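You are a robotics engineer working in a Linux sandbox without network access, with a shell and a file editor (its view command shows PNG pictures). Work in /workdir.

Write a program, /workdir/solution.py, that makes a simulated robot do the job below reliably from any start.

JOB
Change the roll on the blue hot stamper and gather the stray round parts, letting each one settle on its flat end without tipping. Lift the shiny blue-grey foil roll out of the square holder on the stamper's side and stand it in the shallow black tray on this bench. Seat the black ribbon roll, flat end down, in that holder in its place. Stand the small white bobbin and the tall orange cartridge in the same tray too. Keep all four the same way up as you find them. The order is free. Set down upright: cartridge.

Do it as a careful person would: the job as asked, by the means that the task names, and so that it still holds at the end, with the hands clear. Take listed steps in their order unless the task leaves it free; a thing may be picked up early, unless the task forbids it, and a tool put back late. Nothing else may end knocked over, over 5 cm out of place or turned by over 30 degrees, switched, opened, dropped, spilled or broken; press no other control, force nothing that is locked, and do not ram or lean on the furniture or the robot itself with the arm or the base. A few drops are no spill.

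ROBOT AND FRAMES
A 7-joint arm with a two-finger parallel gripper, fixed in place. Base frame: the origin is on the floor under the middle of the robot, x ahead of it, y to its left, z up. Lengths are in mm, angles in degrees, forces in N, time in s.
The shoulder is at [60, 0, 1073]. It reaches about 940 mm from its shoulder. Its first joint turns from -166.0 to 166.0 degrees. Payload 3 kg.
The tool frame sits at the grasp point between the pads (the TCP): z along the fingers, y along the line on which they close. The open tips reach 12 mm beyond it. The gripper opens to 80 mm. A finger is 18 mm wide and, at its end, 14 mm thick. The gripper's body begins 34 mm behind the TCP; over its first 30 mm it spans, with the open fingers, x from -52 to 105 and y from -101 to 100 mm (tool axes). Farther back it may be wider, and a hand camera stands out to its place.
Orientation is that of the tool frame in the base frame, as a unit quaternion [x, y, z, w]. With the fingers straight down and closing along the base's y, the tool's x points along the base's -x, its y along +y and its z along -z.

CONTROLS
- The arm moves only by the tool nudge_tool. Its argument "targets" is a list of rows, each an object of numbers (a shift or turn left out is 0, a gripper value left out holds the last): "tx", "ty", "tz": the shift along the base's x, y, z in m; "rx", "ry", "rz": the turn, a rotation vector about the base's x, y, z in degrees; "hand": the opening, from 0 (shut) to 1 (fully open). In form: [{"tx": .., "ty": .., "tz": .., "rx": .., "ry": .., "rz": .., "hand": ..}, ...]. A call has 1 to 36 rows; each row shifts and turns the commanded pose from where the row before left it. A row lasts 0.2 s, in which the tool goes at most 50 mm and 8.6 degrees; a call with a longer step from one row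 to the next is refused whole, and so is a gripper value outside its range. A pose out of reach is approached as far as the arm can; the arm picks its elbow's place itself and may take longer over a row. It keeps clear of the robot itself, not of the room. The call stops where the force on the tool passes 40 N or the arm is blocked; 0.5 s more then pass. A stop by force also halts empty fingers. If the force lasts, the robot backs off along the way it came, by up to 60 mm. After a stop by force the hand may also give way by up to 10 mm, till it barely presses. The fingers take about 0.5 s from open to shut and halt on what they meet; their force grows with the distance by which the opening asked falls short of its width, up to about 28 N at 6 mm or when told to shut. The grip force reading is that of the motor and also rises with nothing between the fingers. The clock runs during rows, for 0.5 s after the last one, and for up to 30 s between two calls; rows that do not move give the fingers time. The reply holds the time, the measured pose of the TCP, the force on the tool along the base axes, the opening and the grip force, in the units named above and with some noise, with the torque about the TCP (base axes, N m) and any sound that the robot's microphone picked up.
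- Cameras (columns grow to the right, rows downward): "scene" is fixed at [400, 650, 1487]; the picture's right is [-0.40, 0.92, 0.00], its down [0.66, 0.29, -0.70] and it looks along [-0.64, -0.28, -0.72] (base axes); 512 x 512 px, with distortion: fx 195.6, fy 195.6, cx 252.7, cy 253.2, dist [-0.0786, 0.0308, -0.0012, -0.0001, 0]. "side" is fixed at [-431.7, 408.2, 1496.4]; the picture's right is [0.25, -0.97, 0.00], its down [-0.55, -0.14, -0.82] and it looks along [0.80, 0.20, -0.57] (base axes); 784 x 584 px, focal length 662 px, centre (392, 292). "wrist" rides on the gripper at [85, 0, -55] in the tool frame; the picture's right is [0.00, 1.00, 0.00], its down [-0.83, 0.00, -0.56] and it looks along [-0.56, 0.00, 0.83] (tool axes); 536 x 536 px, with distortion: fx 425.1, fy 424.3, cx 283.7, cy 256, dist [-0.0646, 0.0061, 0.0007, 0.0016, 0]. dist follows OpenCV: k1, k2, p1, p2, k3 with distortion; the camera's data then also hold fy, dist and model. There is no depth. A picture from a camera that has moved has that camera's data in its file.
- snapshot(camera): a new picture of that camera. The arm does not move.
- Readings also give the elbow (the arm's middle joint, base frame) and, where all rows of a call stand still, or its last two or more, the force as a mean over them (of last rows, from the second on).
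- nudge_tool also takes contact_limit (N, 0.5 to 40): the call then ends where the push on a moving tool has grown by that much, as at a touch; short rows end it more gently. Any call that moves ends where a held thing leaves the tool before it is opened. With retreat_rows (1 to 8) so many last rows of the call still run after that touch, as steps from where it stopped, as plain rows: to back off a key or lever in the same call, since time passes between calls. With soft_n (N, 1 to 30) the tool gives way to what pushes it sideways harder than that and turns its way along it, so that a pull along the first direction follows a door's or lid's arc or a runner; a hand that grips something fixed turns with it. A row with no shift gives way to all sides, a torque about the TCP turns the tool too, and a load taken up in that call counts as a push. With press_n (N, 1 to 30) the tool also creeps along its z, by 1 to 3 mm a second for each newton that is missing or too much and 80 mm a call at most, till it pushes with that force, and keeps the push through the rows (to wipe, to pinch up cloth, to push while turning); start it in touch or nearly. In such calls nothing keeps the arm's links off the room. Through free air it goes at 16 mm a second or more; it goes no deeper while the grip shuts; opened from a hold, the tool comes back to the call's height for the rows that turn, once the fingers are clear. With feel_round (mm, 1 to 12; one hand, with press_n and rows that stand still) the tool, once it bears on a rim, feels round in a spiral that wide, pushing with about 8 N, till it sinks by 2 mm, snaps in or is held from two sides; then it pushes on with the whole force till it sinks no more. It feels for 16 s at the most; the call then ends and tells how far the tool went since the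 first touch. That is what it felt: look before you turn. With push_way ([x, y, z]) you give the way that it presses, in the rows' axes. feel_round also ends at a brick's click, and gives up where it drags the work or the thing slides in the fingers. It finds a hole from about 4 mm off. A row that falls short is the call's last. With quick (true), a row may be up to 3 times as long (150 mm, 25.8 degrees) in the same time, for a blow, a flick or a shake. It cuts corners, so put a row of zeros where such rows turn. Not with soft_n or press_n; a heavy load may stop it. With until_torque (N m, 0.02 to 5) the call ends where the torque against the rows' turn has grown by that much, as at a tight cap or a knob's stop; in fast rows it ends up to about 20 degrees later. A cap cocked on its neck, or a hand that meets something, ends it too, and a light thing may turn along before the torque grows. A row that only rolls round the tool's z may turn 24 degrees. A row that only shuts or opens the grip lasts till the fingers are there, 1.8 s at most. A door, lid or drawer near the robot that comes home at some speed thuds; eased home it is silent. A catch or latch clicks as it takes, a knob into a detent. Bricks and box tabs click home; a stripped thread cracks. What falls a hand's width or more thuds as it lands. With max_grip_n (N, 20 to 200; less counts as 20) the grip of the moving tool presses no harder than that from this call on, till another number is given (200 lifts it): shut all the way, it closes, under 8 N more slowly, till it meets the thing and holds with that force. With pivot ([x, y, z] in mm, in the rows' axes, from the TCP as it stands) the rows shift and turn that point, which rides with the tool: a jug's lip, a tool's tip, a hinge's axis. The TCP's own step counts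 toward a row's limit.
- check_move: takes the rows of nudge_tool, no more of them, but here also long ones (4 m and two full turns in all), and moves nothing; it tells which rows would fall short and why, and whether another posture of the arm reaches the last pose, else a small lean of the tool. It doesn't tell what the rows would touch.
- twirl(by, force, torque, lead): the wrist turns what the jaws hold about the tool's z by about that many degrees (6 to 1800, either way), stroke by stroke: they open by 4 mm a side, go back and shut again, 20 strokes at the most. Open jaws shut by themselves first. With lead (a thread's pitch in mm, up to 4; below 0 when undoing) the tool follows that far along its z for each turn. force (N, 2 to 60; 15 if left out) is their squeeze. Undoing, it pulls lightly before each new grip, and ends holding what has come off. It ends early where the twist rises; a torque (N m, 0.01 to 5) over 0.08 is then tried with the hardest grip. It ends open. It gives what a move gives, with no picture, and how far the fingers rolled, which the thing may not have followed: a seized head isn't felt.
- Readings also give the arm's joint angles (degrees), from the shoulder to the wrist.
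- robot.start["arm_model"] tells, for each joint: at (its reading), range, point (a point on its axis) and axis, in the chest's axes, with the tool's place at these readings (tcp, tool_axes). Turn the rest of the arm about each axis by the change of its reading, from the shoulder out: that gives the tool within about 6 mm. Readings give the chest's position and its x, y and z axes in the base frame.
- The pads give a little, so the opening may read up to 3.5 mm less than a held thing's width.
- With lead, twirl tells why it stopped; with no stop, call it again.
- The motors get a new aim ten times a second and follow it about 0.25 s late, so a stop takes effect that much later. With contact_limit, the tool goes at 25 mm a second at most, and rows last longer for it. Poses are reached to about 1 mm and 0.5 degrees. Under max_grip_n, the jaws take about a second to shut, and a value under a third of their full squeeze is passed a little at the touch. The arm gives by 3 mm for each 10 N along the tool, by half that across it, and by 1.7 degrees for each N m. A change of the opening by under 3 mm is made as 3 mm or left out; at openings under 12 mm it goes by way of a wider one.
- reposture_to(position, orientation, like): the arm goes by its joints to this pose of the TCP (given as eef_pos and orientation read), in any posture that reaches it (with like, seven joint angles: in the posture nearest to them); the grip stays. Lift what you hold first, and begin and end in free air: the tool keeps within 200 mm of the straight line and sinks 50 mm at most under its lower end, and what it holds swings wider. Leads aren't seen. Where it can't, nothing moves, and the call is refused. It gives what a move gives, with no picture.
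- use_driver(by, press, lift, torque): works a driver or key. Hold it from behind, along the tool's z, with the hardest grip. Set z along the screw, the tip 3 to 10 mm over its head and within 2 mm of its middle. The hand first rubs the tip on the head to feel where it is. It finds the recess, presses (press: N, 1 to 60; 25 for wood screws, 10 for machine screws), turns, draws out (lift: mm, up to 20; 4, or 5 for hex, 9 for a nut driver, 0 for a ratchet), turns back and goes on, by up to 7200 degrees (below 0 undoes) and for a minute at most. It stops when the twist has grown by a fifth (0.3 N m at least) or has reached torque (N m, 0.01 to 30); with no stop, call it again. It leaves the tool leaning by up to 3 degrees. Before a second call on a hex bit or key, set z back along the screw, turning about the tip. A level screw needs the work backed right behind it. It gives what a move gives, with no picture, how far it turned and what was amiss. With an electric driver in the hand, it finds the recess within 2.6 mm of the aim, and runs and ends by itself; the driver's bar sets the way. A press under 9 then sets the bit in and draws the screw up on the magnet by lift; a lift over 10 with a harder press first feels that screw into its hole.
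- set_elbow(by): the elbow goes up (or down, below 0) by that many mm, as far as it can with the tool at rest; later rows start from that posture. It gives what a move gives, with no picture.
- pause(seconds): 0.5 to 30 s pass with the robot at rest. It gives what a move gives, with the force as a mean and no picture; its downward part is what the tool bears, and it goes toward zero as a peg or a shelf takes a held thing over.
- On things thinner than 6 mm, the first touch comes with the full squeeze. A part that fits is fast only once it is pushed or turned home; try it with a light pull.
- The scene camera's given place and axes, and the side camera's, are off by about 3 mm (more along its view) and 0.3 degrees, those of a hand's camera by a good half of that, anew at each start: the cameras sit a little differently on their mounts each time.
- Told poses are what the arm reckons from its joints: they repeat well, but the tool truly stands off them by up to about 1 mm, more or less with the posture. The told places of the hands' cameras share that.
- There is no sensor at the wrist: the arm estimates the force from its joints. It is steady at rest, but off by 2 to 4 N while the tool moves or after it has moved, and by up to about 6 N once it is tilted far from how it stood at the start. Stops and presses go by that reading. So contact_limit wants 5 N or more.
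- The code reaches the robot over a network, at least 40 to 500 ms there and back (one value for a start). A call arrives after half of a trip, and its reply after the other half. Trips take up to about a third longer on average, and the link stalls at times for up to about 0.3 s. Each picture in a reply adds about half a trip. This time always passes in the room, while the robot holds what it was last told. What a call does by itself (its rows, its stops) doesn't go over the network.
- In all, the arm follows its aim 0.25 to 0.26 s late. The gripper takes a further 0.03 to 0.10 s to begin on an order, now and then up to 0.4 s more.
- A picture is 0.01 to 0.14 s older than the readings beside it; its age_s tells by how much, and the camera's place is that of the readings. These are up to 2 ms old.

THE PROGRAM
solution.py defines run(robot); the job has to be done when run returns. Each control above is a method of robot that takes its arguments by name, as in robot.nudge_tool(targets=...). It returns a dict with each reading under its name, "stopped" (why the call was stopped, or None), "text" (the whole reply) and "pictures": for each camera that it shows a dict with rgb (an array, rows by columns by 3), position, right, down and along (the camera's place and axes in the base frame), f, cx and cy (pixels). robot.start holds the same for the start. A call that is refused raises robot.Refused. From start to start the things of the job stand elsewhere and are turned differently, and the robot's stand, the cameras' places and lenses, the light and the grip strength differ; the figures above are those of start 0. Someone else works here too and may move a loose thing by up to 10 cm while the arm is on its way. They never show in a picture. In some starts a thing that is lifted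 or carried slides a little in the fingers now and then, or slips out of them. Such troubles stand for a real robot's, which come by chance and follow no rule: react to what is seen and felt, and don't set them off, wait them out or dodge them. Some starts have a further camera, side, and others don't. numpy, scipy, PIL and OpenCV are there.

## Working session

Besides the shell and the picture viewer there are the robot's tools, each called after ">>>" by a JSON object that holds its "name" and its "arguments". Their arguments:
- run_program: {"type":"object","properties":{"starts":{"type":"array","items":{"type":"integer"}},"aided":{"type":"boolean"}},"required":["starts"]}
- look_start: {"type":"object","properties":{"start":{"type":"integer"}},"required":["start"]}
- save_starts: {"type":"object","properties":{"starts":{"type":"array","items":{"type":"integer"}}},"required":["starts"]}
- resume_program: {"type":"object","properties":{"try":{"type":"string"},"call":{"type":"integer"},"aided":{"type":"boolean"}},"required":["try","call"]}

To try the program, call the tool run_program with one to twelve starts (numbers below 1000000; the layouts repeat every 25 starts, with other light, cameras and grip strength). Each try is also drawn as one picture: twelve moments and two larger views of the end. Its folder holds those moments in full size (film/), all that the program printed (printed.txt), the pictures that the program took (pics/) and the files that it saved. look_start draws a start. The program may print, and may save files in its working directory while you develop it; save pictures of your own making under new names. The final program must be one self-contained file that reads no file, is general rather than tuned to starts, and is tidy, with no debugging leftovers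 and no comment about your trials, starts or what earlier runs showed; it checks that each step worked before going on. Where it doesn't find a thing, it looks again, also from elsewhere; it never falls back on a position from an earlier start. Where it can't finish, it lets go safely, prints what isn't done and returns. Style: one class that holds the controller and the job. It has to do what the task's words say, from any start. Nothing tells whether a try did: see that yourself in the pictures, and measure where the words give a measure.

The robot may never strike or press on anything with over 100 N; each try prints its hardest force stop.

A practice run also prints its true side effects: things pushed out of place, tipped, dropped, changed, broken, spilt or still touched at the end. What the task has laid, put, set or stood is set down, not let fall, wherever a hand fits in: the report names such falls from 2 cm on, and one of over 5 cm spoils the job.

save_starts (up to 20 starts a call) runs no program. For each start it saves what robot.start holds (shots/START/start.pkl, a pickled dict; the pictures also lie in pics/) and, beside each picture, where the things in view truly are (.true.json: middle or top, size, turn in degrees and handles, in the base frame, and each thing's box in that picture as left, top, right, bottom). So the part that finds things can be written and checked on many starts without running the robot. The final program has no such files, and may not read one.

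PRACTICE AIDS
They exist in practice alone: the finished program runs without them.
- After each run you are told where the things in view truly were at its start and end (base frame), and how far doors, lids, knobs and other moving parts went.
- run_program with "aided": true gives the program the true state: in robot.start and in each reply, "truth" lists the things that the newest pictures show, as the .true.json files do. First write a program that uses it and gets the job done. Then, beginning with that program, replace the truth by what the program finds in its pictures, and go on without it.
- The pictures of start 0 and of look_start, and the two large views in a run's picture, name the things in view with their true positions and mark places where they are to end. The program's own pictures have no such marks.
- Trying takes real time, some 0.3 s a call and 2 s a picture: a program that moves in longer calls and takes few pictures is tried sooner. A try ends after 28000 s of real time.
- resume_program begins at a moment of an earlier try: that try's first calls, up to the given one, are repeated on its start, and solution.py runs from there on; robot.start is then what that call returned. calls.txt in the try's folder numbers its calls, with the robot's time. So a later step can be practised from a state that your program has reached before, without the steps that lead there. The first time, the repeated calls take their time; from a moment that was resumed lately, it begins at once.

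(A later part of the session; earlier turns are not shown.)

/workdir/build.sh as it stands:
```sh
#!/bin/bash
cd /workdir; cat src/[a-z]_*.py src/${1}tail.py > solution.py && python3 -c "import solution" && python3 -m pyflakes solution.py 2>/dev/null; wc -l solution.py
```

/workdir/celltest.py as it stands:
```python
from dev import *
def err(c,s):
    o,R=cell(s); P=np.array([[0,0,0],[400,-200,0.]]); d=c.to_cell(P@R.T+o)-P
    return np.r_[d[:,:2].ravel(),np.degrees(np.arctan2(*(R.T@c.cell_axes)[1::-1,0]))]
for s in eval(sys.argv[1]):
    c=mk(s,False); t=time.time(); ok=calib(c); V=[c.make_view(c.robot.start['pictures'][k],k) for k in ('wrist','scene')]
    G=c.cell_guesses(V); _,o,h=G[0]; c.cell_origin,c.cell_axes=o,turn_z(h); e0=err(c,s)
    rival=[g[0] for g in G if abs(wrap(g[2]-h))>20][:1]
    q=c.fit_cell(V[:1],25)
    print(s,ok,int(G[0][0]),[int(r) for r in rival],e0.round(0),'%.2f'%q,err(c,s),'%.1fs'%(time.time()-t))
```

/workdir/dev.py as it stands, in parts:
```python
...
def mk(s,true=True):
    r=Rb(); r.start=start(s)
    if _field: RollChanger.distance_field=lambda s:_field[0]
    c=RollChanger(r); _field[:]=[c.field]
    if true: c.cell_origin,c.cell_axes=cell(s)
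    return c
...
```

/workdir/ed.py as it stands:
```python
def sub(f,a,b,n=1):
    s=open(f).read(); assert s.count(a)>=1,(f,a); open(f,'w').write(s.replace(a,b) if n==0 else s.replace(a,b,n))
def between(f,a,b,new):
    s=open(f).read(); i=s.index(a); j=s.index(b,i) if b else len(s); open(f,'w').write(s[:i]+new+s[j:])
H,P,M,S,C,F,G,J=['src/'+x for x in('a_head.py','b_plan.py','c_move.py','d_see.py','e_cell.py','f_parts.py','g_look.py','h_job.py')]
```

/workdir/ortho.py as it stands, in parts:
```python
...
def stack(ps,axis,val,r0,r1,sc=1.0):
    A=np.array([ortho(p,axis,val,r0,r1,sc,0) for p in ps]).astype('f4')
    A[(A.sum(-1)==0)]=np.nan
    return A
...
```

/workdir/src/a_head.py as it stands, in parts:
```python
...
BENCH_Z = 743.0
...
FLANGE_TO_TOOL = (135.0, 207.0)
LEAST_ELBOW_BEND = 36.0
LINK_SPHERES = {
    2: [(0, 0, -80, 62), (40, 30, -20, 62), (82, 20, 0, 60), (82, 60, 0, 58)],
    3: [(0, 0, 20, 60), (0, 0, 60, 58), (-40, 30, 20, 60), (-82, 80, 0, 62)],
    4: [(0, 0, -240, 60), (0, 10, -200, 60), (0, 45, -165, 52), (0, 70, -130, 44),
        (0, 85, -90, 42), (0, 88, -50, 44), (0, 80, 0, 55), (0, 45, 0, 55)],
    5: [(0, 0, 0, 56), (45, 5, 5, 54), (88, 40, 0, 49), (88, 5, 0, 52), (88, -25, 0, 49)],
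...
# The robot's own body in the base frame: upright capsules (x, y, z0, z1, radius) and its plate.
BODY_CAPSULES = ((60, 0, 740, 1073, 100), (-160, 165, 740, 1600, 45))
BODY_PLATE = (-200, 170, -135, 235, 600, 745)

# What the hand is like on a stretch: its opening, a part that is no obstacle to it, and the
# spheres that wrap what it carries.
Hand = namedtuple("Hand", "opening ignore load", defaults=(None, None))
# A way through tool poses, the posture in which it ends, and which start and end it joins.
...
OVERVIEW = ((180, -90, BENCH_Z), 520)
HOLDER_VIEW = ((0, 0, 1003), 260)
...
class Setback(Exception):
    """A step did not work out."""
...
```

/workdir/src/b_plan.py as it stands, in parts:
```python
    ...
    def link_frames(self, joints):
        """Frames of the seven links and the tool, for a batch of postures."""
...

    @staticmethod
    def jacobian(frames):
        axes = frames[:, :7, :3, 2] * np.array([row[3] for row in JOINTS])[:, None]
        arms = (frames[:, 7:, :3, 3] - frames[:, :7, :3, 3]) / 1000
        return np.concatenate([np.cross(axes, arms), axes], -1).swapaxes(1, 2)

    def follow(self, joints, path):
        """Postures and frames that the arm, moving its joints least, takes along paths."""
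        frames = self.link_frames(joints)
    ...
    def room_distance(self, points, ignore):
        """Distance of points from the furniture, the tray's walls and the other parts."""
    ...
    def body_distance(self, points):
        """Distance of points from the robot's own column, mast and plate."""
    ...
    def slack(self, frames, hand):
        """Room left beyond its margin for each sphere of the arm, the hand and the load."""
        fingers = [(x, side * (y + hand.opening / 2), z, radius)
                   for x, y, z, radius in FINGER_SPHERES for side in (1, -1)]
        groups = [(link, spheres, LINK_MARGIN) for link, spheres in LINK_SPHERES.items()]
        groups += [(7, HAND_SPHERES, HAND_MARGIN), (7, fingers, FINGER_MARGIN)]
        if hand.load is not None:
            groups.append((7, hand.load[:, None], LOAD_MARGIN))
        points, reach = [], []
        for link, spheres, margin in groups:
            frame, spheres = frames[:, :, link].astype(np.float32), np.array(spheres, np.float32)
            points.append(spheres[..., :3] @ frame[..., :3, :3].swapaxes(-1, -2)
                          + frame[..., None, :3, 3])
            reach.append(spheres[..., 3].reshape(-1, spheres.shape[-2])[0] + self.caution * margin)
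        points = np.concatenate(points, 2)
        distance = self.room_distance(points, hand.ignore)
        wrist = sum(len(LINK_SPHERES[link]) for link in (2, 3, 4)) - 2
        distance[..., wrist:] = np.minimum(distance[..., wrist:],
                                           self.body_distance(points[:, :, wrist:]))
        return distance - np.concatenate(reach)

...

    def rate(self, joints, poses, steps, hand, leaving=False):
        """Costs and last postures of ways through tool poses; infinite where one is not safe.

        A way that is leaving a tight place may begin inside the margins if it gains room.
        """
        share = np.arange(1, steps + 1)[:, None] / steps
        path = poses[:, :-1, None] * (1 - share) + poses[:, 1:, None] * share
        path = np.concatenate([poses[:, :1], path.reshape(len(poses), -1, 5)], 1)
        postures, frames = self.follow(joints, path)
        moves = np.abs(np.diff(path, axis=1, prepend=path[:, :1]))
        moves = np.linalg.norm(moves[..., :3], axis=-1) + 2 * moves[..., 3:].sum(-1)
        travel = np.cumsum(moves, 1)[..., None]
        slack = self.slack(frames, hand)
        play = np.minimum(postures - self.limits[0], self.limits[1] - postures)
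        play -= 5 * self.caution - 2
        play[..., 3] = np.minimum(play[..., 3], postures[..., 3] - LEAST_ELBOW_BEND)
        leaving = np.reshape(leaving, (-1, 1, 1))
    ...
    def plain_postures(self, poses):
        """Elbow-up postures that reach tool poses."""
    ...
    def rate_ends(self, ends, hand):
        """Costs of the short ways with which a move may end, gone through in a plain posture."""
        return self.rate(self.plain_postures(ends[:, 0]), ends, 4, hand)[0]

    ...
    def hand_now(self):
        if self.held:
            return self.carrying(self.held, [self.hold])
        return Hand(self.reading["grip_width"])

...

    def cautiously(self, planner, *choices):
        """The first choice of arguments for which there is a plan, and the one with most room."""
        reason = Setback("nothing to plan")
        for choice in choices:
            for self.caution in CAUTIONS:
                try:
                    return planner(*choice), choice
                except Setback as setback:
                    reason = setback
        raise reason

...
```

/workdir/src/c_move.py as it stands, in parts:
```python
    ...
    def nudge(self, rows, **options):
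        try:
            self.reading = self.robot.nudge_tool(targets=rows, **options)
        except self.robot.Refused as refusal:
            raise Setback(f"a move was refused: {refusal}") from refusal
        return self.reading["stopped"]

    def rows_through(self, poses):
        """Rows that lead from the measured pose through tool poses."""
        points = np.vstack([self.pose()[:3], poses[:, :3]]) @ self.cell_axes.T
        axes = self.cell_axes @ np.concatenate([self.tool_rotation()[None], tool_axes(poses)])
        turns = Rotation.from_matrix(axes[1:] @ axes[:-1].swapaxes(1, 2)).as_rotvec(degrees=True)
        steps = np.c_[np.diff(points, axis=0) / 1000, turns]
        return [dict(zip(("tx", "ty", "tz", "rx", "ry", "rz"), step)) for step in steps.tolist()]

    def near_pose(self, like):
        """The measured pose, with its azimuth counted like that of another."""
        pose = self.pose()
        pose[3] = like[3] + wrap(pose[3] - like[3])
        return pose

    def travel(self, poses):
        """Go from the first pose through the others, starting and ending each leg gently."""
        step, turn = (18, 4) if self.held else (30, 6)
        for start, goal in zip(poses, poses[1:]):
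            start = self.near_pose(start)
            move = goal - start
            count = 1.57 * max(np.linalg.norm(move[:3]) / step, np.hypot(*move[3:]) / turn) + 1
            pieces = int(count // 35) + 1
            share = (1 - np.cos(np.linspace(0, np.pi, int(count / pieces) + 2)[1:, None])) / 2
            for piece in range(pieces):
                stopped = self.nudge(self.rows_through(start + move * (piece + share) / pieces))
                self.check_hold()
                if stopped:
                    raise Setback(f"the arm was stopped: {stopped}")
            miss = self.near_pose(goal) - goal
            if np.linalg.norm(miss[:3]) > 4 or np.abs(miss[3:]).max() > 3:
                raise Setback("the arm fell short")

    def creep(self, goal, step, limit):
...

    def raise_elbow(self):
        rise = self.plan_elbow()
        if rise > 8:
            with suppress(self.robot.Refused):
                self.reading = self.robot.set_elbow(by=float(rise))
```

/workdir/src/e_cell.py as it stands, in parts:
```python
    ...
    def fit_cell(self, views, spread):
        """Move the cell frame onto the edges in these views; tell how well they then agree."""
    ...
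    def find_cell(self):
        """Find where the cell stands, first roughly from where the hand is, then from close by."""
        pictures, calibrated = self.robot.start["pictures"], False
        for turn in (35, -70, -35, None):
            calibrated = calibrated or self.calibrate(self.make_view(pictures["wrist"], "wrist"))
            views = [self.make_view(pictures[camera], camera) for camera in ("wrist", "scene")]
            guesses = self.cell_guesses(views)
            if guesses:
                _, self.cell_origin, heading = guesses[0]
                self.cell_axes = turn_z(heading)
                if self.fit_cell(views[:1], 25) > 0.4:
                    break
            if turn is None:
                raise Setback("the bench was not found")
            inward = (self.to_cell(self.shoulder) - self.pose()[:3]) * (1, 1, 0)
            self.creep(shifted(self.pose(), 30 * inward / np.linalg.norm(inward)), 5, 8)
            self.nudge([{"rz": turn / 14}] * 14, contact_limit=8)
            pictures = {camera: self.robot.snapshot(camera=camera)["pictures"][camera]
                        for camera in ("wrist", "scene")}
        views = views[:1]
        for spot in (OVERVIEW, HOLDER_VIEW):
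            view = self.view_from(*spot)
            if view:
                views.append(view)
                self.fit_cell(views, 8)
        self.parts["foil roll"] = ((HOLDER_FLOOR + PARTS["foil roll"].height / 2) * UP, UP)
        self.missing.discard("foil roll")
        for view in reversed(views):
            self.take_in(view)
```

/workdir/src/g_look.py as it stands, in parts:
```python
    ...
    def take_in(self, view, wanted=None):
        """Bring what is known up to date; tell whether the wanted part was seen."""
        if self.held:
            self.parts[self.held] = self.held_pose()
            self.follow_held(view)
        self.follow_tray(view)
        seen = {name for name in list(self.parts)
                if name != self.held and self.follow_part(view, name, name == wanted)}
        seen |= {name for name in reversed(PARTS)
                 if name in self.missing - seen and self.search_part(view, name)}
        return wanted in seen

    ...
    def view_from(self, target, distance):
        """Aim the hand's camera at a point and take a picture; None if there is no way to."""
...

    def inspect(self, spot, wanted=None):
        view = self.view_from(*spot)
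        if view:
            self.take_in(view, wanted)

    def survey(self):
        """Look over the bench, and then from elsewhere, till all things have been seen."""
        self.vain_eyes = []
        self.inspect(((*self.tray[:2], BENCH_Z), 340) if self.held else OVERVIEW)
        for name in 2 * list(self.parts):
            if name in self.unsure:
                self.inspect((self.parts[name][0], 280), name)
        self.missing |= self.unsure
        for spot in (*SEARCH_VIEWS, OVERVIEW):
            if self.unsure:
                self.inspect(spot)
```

View /tmp/m.png

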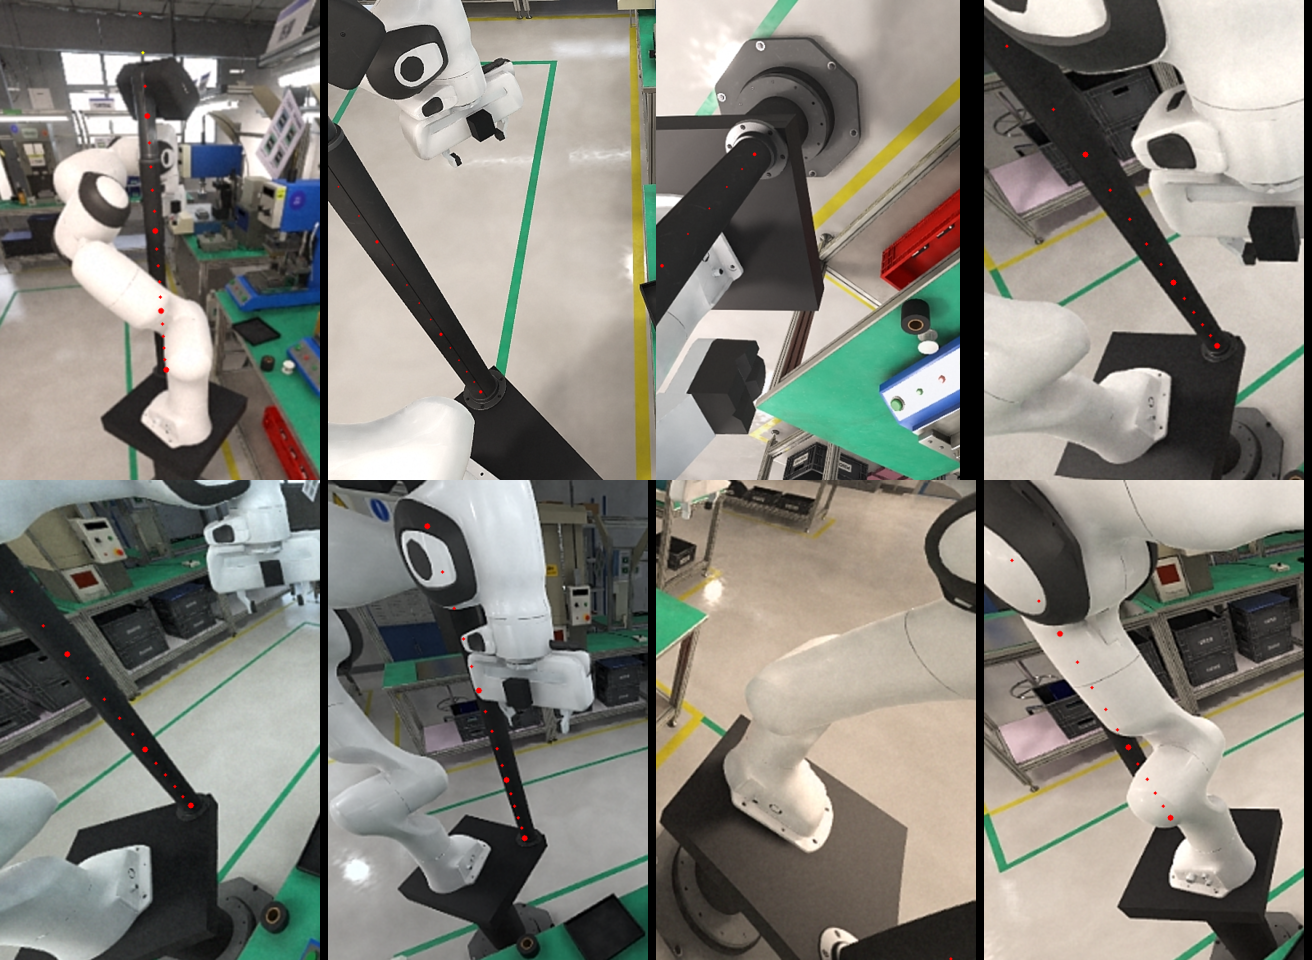

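>>> {"name": "save_starts", "arguments": {"starts": [1000,1001,1002,1010,1012,1014,1017,1022,1025,1035,1037,1039,1050,1060,1062,1064,1075,1085,1087,1089]}}

```text
shots/1000: start.pkl, pics/000_scene.true.json, pics/000_wrist.true.json, pics/000_side.true.json
shots/1001: start.pkl, pics/000_scene.true.json, pics/000_wrist.true.json, pics/000_side.true.json
shots/1002: start.pkl, pics/000_scene.true.json, pics/000_wrist.true.json, pics/000_side.true.json
shots/1010: start.pkl, pics/000_scene.true.json, pics/000_wrist.true.json, pics/000_side.true.json
shots/1012: start.pkl, pics/000_scene.true.json, pics/000_wrist.true.json, pics/000_side.true.json
shots/1014: start.pkl, pics/000_scene.true.json, pics/000_wrist.true.json, pics/000_side.true.json
shots/1017: start.pkl, pics/000_scene.true.json, pics/000_wrist.true.json, pics/000_side.true.json
shots/1022: start.pkl, pics/000_scene.true.json, pics/000_wrist.true.json, pics/000_side.true.json
shots/1025: start.pkl, pics/000_scene.true.json, pics/000_wrist.true.json, pics/000_side.true.json
shots/1035: start.pkl, pics/000_scene.true.json, pics/000_wrist.true.json, pics/000_side.true.json
shots/1037: start.pkl, pics/000_scene.true.json, pics/000_wrist.true.json, pics/000_side.true.json
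shots/1039: start.pkl, pics/000_scene.true.json, pics/000_wrist.true.json, pics/000_side.true.json
shots/1050: start.pkl, pics/000_scene.true.json, pics/000_wrist.true.json, pics/000_side.true.json
shots/1060: start.pkl, pics/000_scene.true.json, pics/000_wrist.true.json, pics/000_side.true.json
shots/1062: start.pkl, pics/000_scene.true.json, pics/000_wrist.true.json, pics/000_side.true.json
shots/1064: start.pkl, pics/000_scene.true.json, pics/000_wrist.true.json, pics/000_side.true.json
shots/1075: start.pkl, pics/000_scene.true.json, pics/000_wrist.true.json, pics/000_side.true.json
shots/1085: start.pkl, pics/000_scene.true.json, pics/000_wrist.true.json, pics/000_side.true.json
shots/1087: start.pkl, pics/000_scene.true.json, pics/000_wrist.true.json, pics/000_side.true.json
shots/1089: start.pkl, pics/000_scene.true.json, pics/000_wrist.true.json, pics/000_side.true.json
```

>>> {"name": "save_starts", "arguments": {"starts": [1003,1004,1005,1006,1007,1008,1009,1011,1013,1015,1016,1018,1019,1020,1021,1023,1024,1114,1139,1164]}}

```text
shots/1003: start.pkl, pics/000_scene.true.json, pics/000_wrist.true.json, pics/000_side.true.json
shots/1004: start.pkl, pics/000_scene.true.json, pics/000_wrist.true.json, pics/000_side.true.json
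shots/1005: start.pkl, pics/000_scene.true.json, pics/000_wrist.true.json, pics/000_side.true.json
shots/1006: start.pkl, pics/000_scene.true.json, pics/000_wrist.true.json, pics/000_side.true.json
shots/1007: start.pkl, pics/000_scene.true.json, pics/000_wrist.true.json, pics/000_side.true.json
shots/1008: start.pkl, pics/000_scene.true.json, pics/000_wrist.true.json, pics/000_side.true.json
shots/1009: start.pkl, pics/000_scene.true.json, pics/000_wrist.true.json, pics/000_side.true.json
shots/1011: start.pkl, pics/000_scene.true.json, pics/000_wrist.true.json, pics/000_side.true.json
shots/1013: start.pkl, pics/000_scene.true.json, pics/000_wrist.true.json, pics/000_side.true.json
shots/1015: start.pkl, pics/000_scene.true.json, pics/000_wrist.true.json, pics/000_side.true.json
shots/1016: start.pkl, pics/000_scene.true.json, pics/000_wrist.true.json, pics/000_side.true.json
shots/1018: start.pkl, pics/000_scene.true.json, pics/000_wrist.true.json, pics/000_side.true.json
shots/1019: start.pkl, pics/000_scene.true.json, pics/000_wrist.true.json, pics/000_side.true.json
shots/1020: start.pkl, pics/000_scene.true.json, pics/000_wrist.true.json, pics/000_side.true.json
shots/1021: start.pkl, pics/000_scene.true.json, pics/000_wrist.true.json, pics/000_side.true.json
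shots/1023: start.pkl, pics/000_scene.true.json, pics/000_wrist.true.json, pics/000_side.true.json
shots/1024: start.pkl, pics/000_scene.true.json, pics/000_wrist.true.json, pics/000_side.true.json
shots/1114: start.pkl, pics/000_scene.true.json, pics/000_wrist.true.json, pics/000_side.true.json
shots/1139: start.pkl, pics/000_scene.true.json, pics/000_wrist.true.json, pics/000_side.true.json
shots/1164: start.pkl, pics/000_scene.true.json, pics/000_wrist.true.json, pics/000_side.true.json
```

```bash
cd /workdir && python3 - <<'E'
from ed import *
sub(H,"""BODY_CAPSULES = ((60, 0, 740, 1073, 100), (-160, 165, 740, 1600, 45))
""","""BODY_CAPSULES = (
    (60, 0, 740, 1073, 100),        # column
    (-160, 165, 740, 1590, 40),     # mast
    (-160, 165, 1530, 1560, 95),    # its head
)
""")
sub(H,"LEAST_ELBOW_BEND = 36.0\n","""LEAST_ELBOW_BEND = 36.0
# The ranges of the joints in which the arm is drawn in over its shoulder, clear of the mast.
DRAWN_IN = ((-150, -80, -40, 55, -40, 50, -130), (150, -25, 40, 125, 40, 140, 130))
OPEN_SPACE = (180, -240, 1130)  # a place for the tool, high between the machines
""")
sub(P,"""        distance = self.room_distance(points, hand.ignore)
        wrist = sum(len(LINK_SPHERES[link]) for link in (2, 3, 4)) - 2
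        distance[..., wrist:] = np.minimum(distance[..., wrist:],
                                           self.body_distance(points[:, :, wrist:]))
""","""        distance = np.minimum(self.room_distance(points, hand.ignore), self.body_distance(points))
""")
sub(P,"""    def cautiously(self""",'''    def rate_sweeps(self, postures, steps):
        """Costs of ways by the joints through postures, and the least room that each leaves."""
        path = self.subdivided(postures, steps)
        frames = self.link_frames(path.reshape(-1, 7)).reshape(*path.shape[:2], 8, 4, 4)
        moves = np.linalg.norm(np.diff(path, axis=1, prepend=path[:, :1]), axis=-1)
        slack = self.slack(frames, self.hand_now())
        slack += np.maximum(0, 1 - slack[:, :1] - 0.3 * np.cumsum(moves, 1)[..., None])
        room = slack.min(-1)
        crowding = 4 * np.exp(-np.maximum(room, 0) / 15) + np.maximum(-room, 0)
        return ((1 + crowding) * moves).sum(1) - 50 * np.minimum(room.min(1), 0), room.min(1)

    def plan_reposture(self, count=200):
        """Postures that lead, if need be round the mast, to a plain one in the open."""
        poses = np.array([[*OPEN_SPACE, azimuth, 0.0] for azimuth in range(0, 360, 30)])
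        goals = self.plain_postures(poses)
        costs = self.rate_ends(np.stack([poses, poses], 1), self.hand_now())
        goal = goals[np.argmin(costs + abs(goals[:, 6] - self.joints()[6]))]
        trials = np.tile(np.linspace(self.joints(), goal, 5), (count, 1, 1))
        drawn_in = self.random.uniform(*DRAWN_IN, (count, 1, 7)) - trials[:, 2:3]
        drawn_in[..., 6] = 0
        trials[1:, 1:-1] += (drawn_in * self.random.uniform(0.3, 1, (count, 3, 1)))[1:]
        for size in np.geomspace(25, 3, 16):
            best = trials[np.argsort(self.rate_sweeps(trials, 8)[0])[:8]]
            trials = np.tile(best, (count // 8, 1, 1))
            shape = trials[8:, 1:-1].shape
            steps = self.random.normal(0, size, shape) * (self.random.random(shape) < 0.4)
            trials[8:, 1:-1] = np.clip(trials[8:, 1:-1] + steps, *(self.limits + [[8], [-8]]))
        costs, rooms = self.rate_sweeps(best, 60)
        if rooms[costs.argmin()] < 0 or not self.is_plain(goal):
            raise Setback("no way to a better posture")
        return best[costs.argmin()]

    def cautiously(self'''.replace(" or not self.is_plain(goal)",""))
sub(P,"""        share = np.arange(1, steps + 1)[:, None] / steps
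        path = poses[:, :-1, None] * (1 - share) + poses[:, 1:, None] * share
        path = np.concatenate([poses[:, :1], path.reshape(len(poses), -1, 5)], 1)
""","""        path = self.subdivided(poses, steps)
""")
sub(P,"""    def rate(self, joints""",'''    @staticmethod
    def subdivided(ways, steps):
        """A batch of ways with each leg cut into so many steps."""
        share = np.arange(1, steps + 1)[:, None] / steps
        path = ways[:, :-1, None] * (1 - share) + ways[:, 1:, None] * share
        return np.concatenate([ways[:, :1], path.reshape(len(ways), -1, ways.shape[-1])], 1)

    def rate(self, joints''')
sub(M,"""                if stopped:
                    raise Setback(f"the arm was stopped: {stopped}")
            miss = self.near_pose(goal) - goal
            if np.linalg.norm(miss[:3]) > 4 or np.abs(miss[3:]).max() > 3:
                raise Setback("the arm fell short")
""","""                if stopped:
                    raise Setback(f"the arm was stopped: {stopped}")
                miss = self.near_pose(path[-1]) - path[-1]
                if np.linalg.norm(miss[:3]) > 4 or np.abs(miss[3:]).max() > 3:
                    raise Setback("the arm fell short")
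""")
sub(M,"""                stopped = self.nudge(self.rows_through(start + move * (piece + share) / pieces))
""","""                path = start + move * (piece + share) / pieces
                stopped = self.nudge(self.rows_through(path))
""")
sub(M,"""    def raise_elbow(self):""",'''    def reposture(self):
        """Go by the joints, in short steps, to a plain posture in the open."""
        postures, _ = self.cautiously(self.plan_reposture, ())
        for start, goal in zip(postures, postures[1:]):
            for joints in np.linspace(start, goal, int(np.abs(goal - start).max() / 12) + 2)[1:]:
                tool = self.link_frames(joints[None])[0, 7]
                turn = Rotation.from_matrix(self.cell_axes @ tool[:3, :3])
                try:
                    self.reading = self.robot.reposture_to(
                        position=(self.cell_origin + self.cell_axes @ tool[:3, 3]).tolist(),
                        orientation=turn.as_quat().tolist(), like=joints.tolist())
                except self.robot.Refused as refusal:
                    raise Setback(f"a change of posture was refused: {refusal}") from refusal
                if self.reading["stopped"] or np.abs(self.joints() - joints).max() > 10:
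                    raise Setback("the arm did not take the posture")

    def raise_elbow(self):''')
sub(G,"""    def inspect(self, spot, wanted=None):""",'''    def overview(self):
        """A picture of the bench from above; an arm that can't get there changes its posture."""
        for _ in range(3):
            view = self.view_from(*OVERVIEW) or self.view_from(*OVERVIEW)
            if view:
                return view
            try:
                self.reposture()
            except Setback as setback:
                print(f"Setback: {setback}.")
        raise Setback("the arm cannot get to where it sees the bench")

    def inspect(self, spot, wanted=None):''')
sub(G,"""        self.inspect(((*self.tray[:2], BENCH_Z), 340) if self.held else OVERVIEW)
""","""        if self.held:
            self.inspect(((*self.tray[:2], BENCH_Z), 340))
        else:
            self.take_in(self.overview())
""")
sub(C,"""        views = views[:1]
        for spot in (OVERVIEW, HOLDER_VIEW):
            view = self.view_from(*spot)
            if view:
                views.append(view)
                self.fit_cell(views, 8)
""","""        views = [views[0], self.overview()]
        self.fit_cell(views, 8)
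        holder_view = self.view_from(*HOLDER_VIEW)
        if holder_view:
            views.append(holder_view)
            self.fit_cell(views, 8)
""")
E
./build.sh dev; cat > starttest.py <<'E'
from plantest import *
import os
np.set_printoptions(suppress=True,precision=0,linewidth=150)
for s in eval(sys.argv[1]):
    c=mk(s); out=''; t=time.time()
    try: c.cautiously(c.plan_view,(np.array(OVERVIEW[0],float),OVERVIEW[1])); out='' if c.caution==1 else f'view C{c.caution}'
    except Setback: out='NOVIEW'
    t=time.time()
    try:
        w,_=c.cautiously(c.plan_reposture,()); k,r=c.rate_sweeps(w[None],60); 
        if out or c.caution<1: out+=f' repost C{c.caution} cost {k[0]:.0f} room {r[0]:.0f} {time.time()-t:.1f}s\n{w}'
    except Setback: out+=' NOREPOST'
    if out: print(s,c.robot.start['eef_pos'],c.robot.start['elbow'],out,flush=True)
print('done')
E
OMP_NUM_THREADS=1 python3 starttest.py '[64]'
```

```text
1869 solution.py
64 [-289.5, 389.5, 1200.0] [-149.0, -57.9, 1317.0] NOVIEW repost C1.0 cost 323 room 1 1.5s
[[ 36. -45.  68. 105.  41.  94. 101.]
 [ 84. -82.  46.  85.  29. 133.  92.]
 [ 90. -78.  -2. 111.  17. 128.  57.]
 [ 85. -49. -13. 141.   9. 116.  66.]
 [ 92.   7.  -0. 100.   0.  72. 107.]]
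done
```

```bash
cd /workdir && L=$(ls shots | grep -E '^[0-9]+$' | sort -n | paste -sd,) && N=$(ls shots | grep -E '^1[0-9]{3}$' | sort -n | paste -sd,) && (OMP_NUM_THREADS=1 python3 celltest.py "[$N]" > /tmp/cell.txt 2>&1 &) ; OMP_NUM_THREADS=1 timeout 560 python3 starttest.py "[$L]"; cut -c1-120 /tmp/cell.txt
```

```text
64 [-289.5, 389.5, 1200.0] [-149.0, -57.9, 1317.0] NOVIEW repost C1.0 cost 323 room 1 1.5s
[[ 36. -45.  68. 105.  41.  94. 101.]
 [ 84. -82.  46.  85.  29. 133.  92.]
 [ 90. -78.  -2. 111.  17. 128.  57.]
 [ 85. -49. -13. 141.   9. 116.  66.]
 [ 92.   7.  -0. 100.   0.  72. 107.]]
1012 [-271.7, 402.5, 1184.6] [-149.8, -55.0, 1317.0] NOVIEW repost C1.0 cost 298 room 1 1.5s
[[ 35. -45.  69. 107.  41.  92.  98.]
 [ 65. -74.  55.  85.  32. 110.  97.]
 [ 72. -90.   5. 103.  30. 126.  94.]
 [ 81. -62. -11. 146.  -1. 122.  83.]
 [ 93.  -5.  -0. 116.   0.  69. 108.]]
1014 [-272.4, 401.8, 1193.1] [-147.9, -53.0, 1319.0] NOVIEW repost C1.0 cost 349 room 1 1.5s
[[ 35. -44.  68. 106.  41.  93.  99.]
 [ 63. -66.  55.  75.  23.  88.  90.]
 [ 70. -68.  16.  64.  23. 104. 105.]
 [103. -61. -25. 151.  -1.  97. 106.]
 [ 92.   7.   0. 100.   0.  72. 107.]]
1039 [60.1, 378.1, 1287.4] [-8.9, -80.9, 1381.9]  NOREPOST
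1060 [-153.8, 380.3, 1287.9] [-106.7, -68.1, 1345.0] NOVIEW NOREPOST
1087 [-167.2, 375.1, 1238.0] [-88.0, -87.1, 1351.0] NOVIEW NOREPOST
1089 [-222.8, 341.2, 1242.9] [-95.0, -105.9, 1340.1] NOVIEW NOREPOST
done
1000 True 7894 [5839] [-10.  -1. -13.  -8.   1.] 0.80 [-0.1  3.9 -0.7  2.6  0.2] 1.2s
1001 True 8674 [6605] [ -8.   6. -12.  -1.   1.] 0.83 [ 0.7 -2.   0.6 -2.1  0. ] 1.4s
1002 True 7553 [5297] [ -8.   6. -12.  -1.   1.] 0.67 [-3.2  0.5 -2.9  1.2 -0.1] 1.3s
1003 True 9190 [6741] [-25. -18. -19.  -3.  -2.] 0.76 [-0.7 -1.8 -0.4 -1.3 -0.1] 1.2s
1004 True 8850 [5607] [14. -6. 21.  8. -2.] 0.65 [-3.4 -1.4 -3.4 -1.3 -0. ] 1.3s
1005 True 7834 [6150] [ 14. -16.  21.  -2.  -2.] 0.64 [-0.8  1.1 -1.1  0.3  0.1] 1.2s
1006 True 9600 [6910] [ 0.  6. -3. -1.  1.] 0.86 [1.7 2.2 0.7 0.3 0.3] 1.2s
1007 True 6475 [5027] [11.  1. 15.  8. -1.] 0.74 [-1.2 -0.4 -1.7 -1.4  0.1] 1.2s
1008 True 8030 [5942] [-3.  1.  1.  8. -1.] 0.82 [-1.7 -1.2 -1.1 -0.  -0.2] 1.2s
1009 True 9012 [6847] [ 6.  7. -1. -7.  2.] 0.70 [-2.6 -0.  -2.2  0.8 -0.1] 1.2s
1010 True 6686 [5197] [-3.  6. -7. -1.  1.] 0.83 [-2.1 -1.  -1.7 -0.1 -0.1] 1.2s
1011 True 7646 [5868] [-5.  5. -5.  5. -0.] 0.71 [-1.8 -1.7 -1.6 -1.3 -0.1] 1.2s
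1012 True 7292 [5112] [-3.  6. -7. -1.  1.] 0.70 [ 2.6  2.4  2.7  2.4 -0. ] 1.2s
1013 True 7416 [5332] [ 5. -5.  9.  2. -1.] 0.85 [ 0.4 -2.2  1.4 -0.2 -0.3] 1.2s
1014 True 7698 [5107] [-4.  6. -7. -1.  1.] 0.64 [-0.4  1.5 -0.3  1.6 -0. ] 1.2s
1015 True 7949 [5975] [-6. -7.  1.  7. -2.] 0.72 [-1.3  0.2 -1.9 -1.   0.2] 1.3s
1016 True 9928 [6072] [-5.  5. -5.  5.  0.] 0.54 [ 5.5  0.9  6.2  2.3 -0.2] 1.3s
1017 True 7943 [5885] [-3.  6. -6. -1.  1.] 0.76 [0.9 4.7 0.2 3.3 0.2] 1.2s
1018 True 6678 [5173] [ 4. -2.  0. -8.  1.] 0.82 [-1.8 -0.  -1.3  0.9 -0.1] 1.2s
1019 True 9364 [6373] [ -4.  -3. -12. -17.   2.] 0.66 [-2.4 -1.  -2.1 -0.5 -0.1] 1.2s
1020 True 8594 [5639] [-6. -7.  1.  7. -2.] 0.71 [ 1.   0.4 -0.6 -2.8  0.5] 1.3s
1021 True 9501 [7239] [-6. -7.  1.  7. -2.] 0.78 [-0.2 -1.8  0.5 -0.6 -0.2] 1.3s
1022 True 7772 [5338] [-16.   7. -19.   0.   1.] 0.80 [-2.1 -0.6 -1.7  0.2 -0.1] 1.5s
1023 True 8574 [6902] [-6. -7.  1.  7. -2.] 0.72 [-2.1 -0.6 -1.7  0.1 -0.1] 1.4s
1024 True 8267 [6783] [-6. -7.  1.  7. -2.] 0.71 [-1.5 -0.2 -0.5  1.8 -0.3] 1.4s
1025 True 8418 [6239] [-3.  6. -6. -1.  1.] 0.86 [ 0.4  5.3 -1.   2.6  0.4] 1.3s
1035 True 7346 [5422] [-3.  6. -6. -1.  1.] 0.84 [-0.5  2.  -1.3  0.5  0.2] 1.4s
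1037 True 7672 [5368] [-3.  6. -7. -1.  1.] 0.77 [-0.5 -1.3 -0.1 -0.5 -0.1] 1.4s
1039 True 9369 [6748] [ 3. 13. -0.  6.  1.] 0.88 [2.1 2.1 1.2 0.3 0.3] 1.3s
1050 True 9372 [6368] [ 5. 13.  1.  6.  1.] 0.92 [2.6 5.1 1.1 2.2 0.4] 1.2s
1060 True 8270 [5750] [-3.  6. -6. -1.  1.] 0.72 [-1.5  2.9 -1.4  3.2 -0. ] 1.3s
1062 True 8677 [6120] [ 4. -2.  0. -8.  1.] 0.69 [0.2 1.5 0.1 1.1 0. ] 1.3s
1064 True 8759 [6173] [ 3. -1. -1. -8.  1.] 0.81 [ 0.2 -1.9  0.3 -1.6 -0. ] 1.3s
1075 True 9731 [6762] [12.  6.  8. -1.  1.] 0.76 [-0.6 -0.1 -0.3  0.4 -0.1] 1.3s
1085 True 8273 [5782] [-3.  6. -6. -1.  1.] 0.80 [ 1.1 -0.4  1.  -0.6  0. ] 1.4s
1087 True 7484 [5164] [ 4. 13.  0.  6.  1.] 0.79 [ 0.3 -2.   0.4 -1.8 -0. ] 1.4s
1089 True 7947 [5466] [-4.  6. -7. -1.  1.] 0.80 [-1.8  0.8 -1.2  1.9 -0.2] 1.3s
1114 True 8783 [6369] [-4.  6. -7. -1.  1.] 0.81 [-1.   0.1 -0.8  0.7 -0.1] 1.3s
1139 True 9589 [6895] [ 3. -1. -1. -8.  1.] 0.83 [-2.4 -4.5 -1.4 -2.4 -0.3] 1.2s
1164 True 7597 [5677] [-4.  6. -7. -1.  1.] 0.77 [2.3 5.8 0.7 2.6 0.5] 1.3s
```

>>> {"name": "run_program", "arguments": {"starts": [64], "aided": true}}

```text
start 64: the program ran to its end; ended at 358 s after 160 calls; force stops 0; side effects: none; picture: runs/023_start64/film.png
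truly, at the start (base frame, mm): foil roll middle [78.0, 898.0, 983.0], turned -45.0 degrees; tray middle [17.0, 601.0, 754.0], turned 60.0 degrees; ribbon roll middle [154.0, 402.0, 763.0], turned -48.0 degrees; hot stamper foil holder top [78.0, 898.0, 963.0], turned -45.0 degrees; bobbin middle [228.0, 427.0, 759.0], turned -47.0 degrees; glue cartridge middle [255.0, 747.0, 796.0], turned -121.0 degrees
truly, at the end (base frame, mm): foil roll middle [-4.0, 649.0, 767.0], turned 45.0 degrees; tray middle [17.0, 601.0, 754.0], turned 60.0 degrees; ribbon roll middle [78.0, 897.0, 983.0], turned -38.0 degrees; hot stamper foil holder top [78.0, 898.0, 963.0], turned -45.0 degrees; bobbin middle [13.0, 557.0, 763.0], turned -35.0 degrees; glue cartridge middle [81.0, 612.0, 800.0], turned -120.0 degrees; hot stamper heat dial middle [-100.0, 846.0, 1183.0], turned to 0.0 degrees (shut 0.0, open 240.0); hot stamper hot head middle [-46.0, 949.0, 1032.0], slid to -0.0 (shut 0.0, open 76.0); hot stamper power switch middle [-153.0, 900.0, 1183.0], turned to 0.0 degrees (shut 0.0, open 90.0); set up instruction sleeve middle [298.0, 1069.0, 1327.0], turned to 0.0 degrees (shut -20.0, open 50.0); hot staker power switch middle [328.0, 519.0, 1183.0], turned to 0.0 degrees (shut 0.0, open 90.0); hot stamping instruction sleeve middle [-159.0, 1064.0, 1438.0], turned to 0.0 degrees (shut -12.0, open 50.0); hot stamper right start button middle [-117.0, 746.0, 813.0], slid to -0.0 (shut 0.0, open 5.0)
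truly, parts that move: hot staker heat dial turns from 0 (shut) to 240 (open) degrees: -0 at the start, -0 to -0 on the way, -0 at the end; hot staker power switch turns from 0 (shut) to 90 (open) degrees: 0 at the start, 0 to 0 on the way, 0 at the end; hot staker left start button slides from 0 (shut) to 5 (open) mm: -0 at the start, -0 to -0 on the way, -0 at the end; hot staker right start button slides from 0 (shut) to 5 (open) mm: -0 at the start, -0 to -0 on the way, -0 at the end; hot staker hot head slides from 0 (shut) to 74 (open) mm: -0 at the start, -0 to -0 on the way, -0 at the end; hot stamper heat dial turns from 0 (shut) to 240 (open) degrees: 0 at the start, 0 to 0 on the way, 0 at the end; hot stamper power switch turns from 0 (shut) to 90 (open) degrees: 0 at the start, 0 to 0 on the way, 0 at the end; hot stamper right start button slides from 0 (shut) to 5 (open) mm: -0 at the start, -0 to -0 on the way, -0 at the end
```

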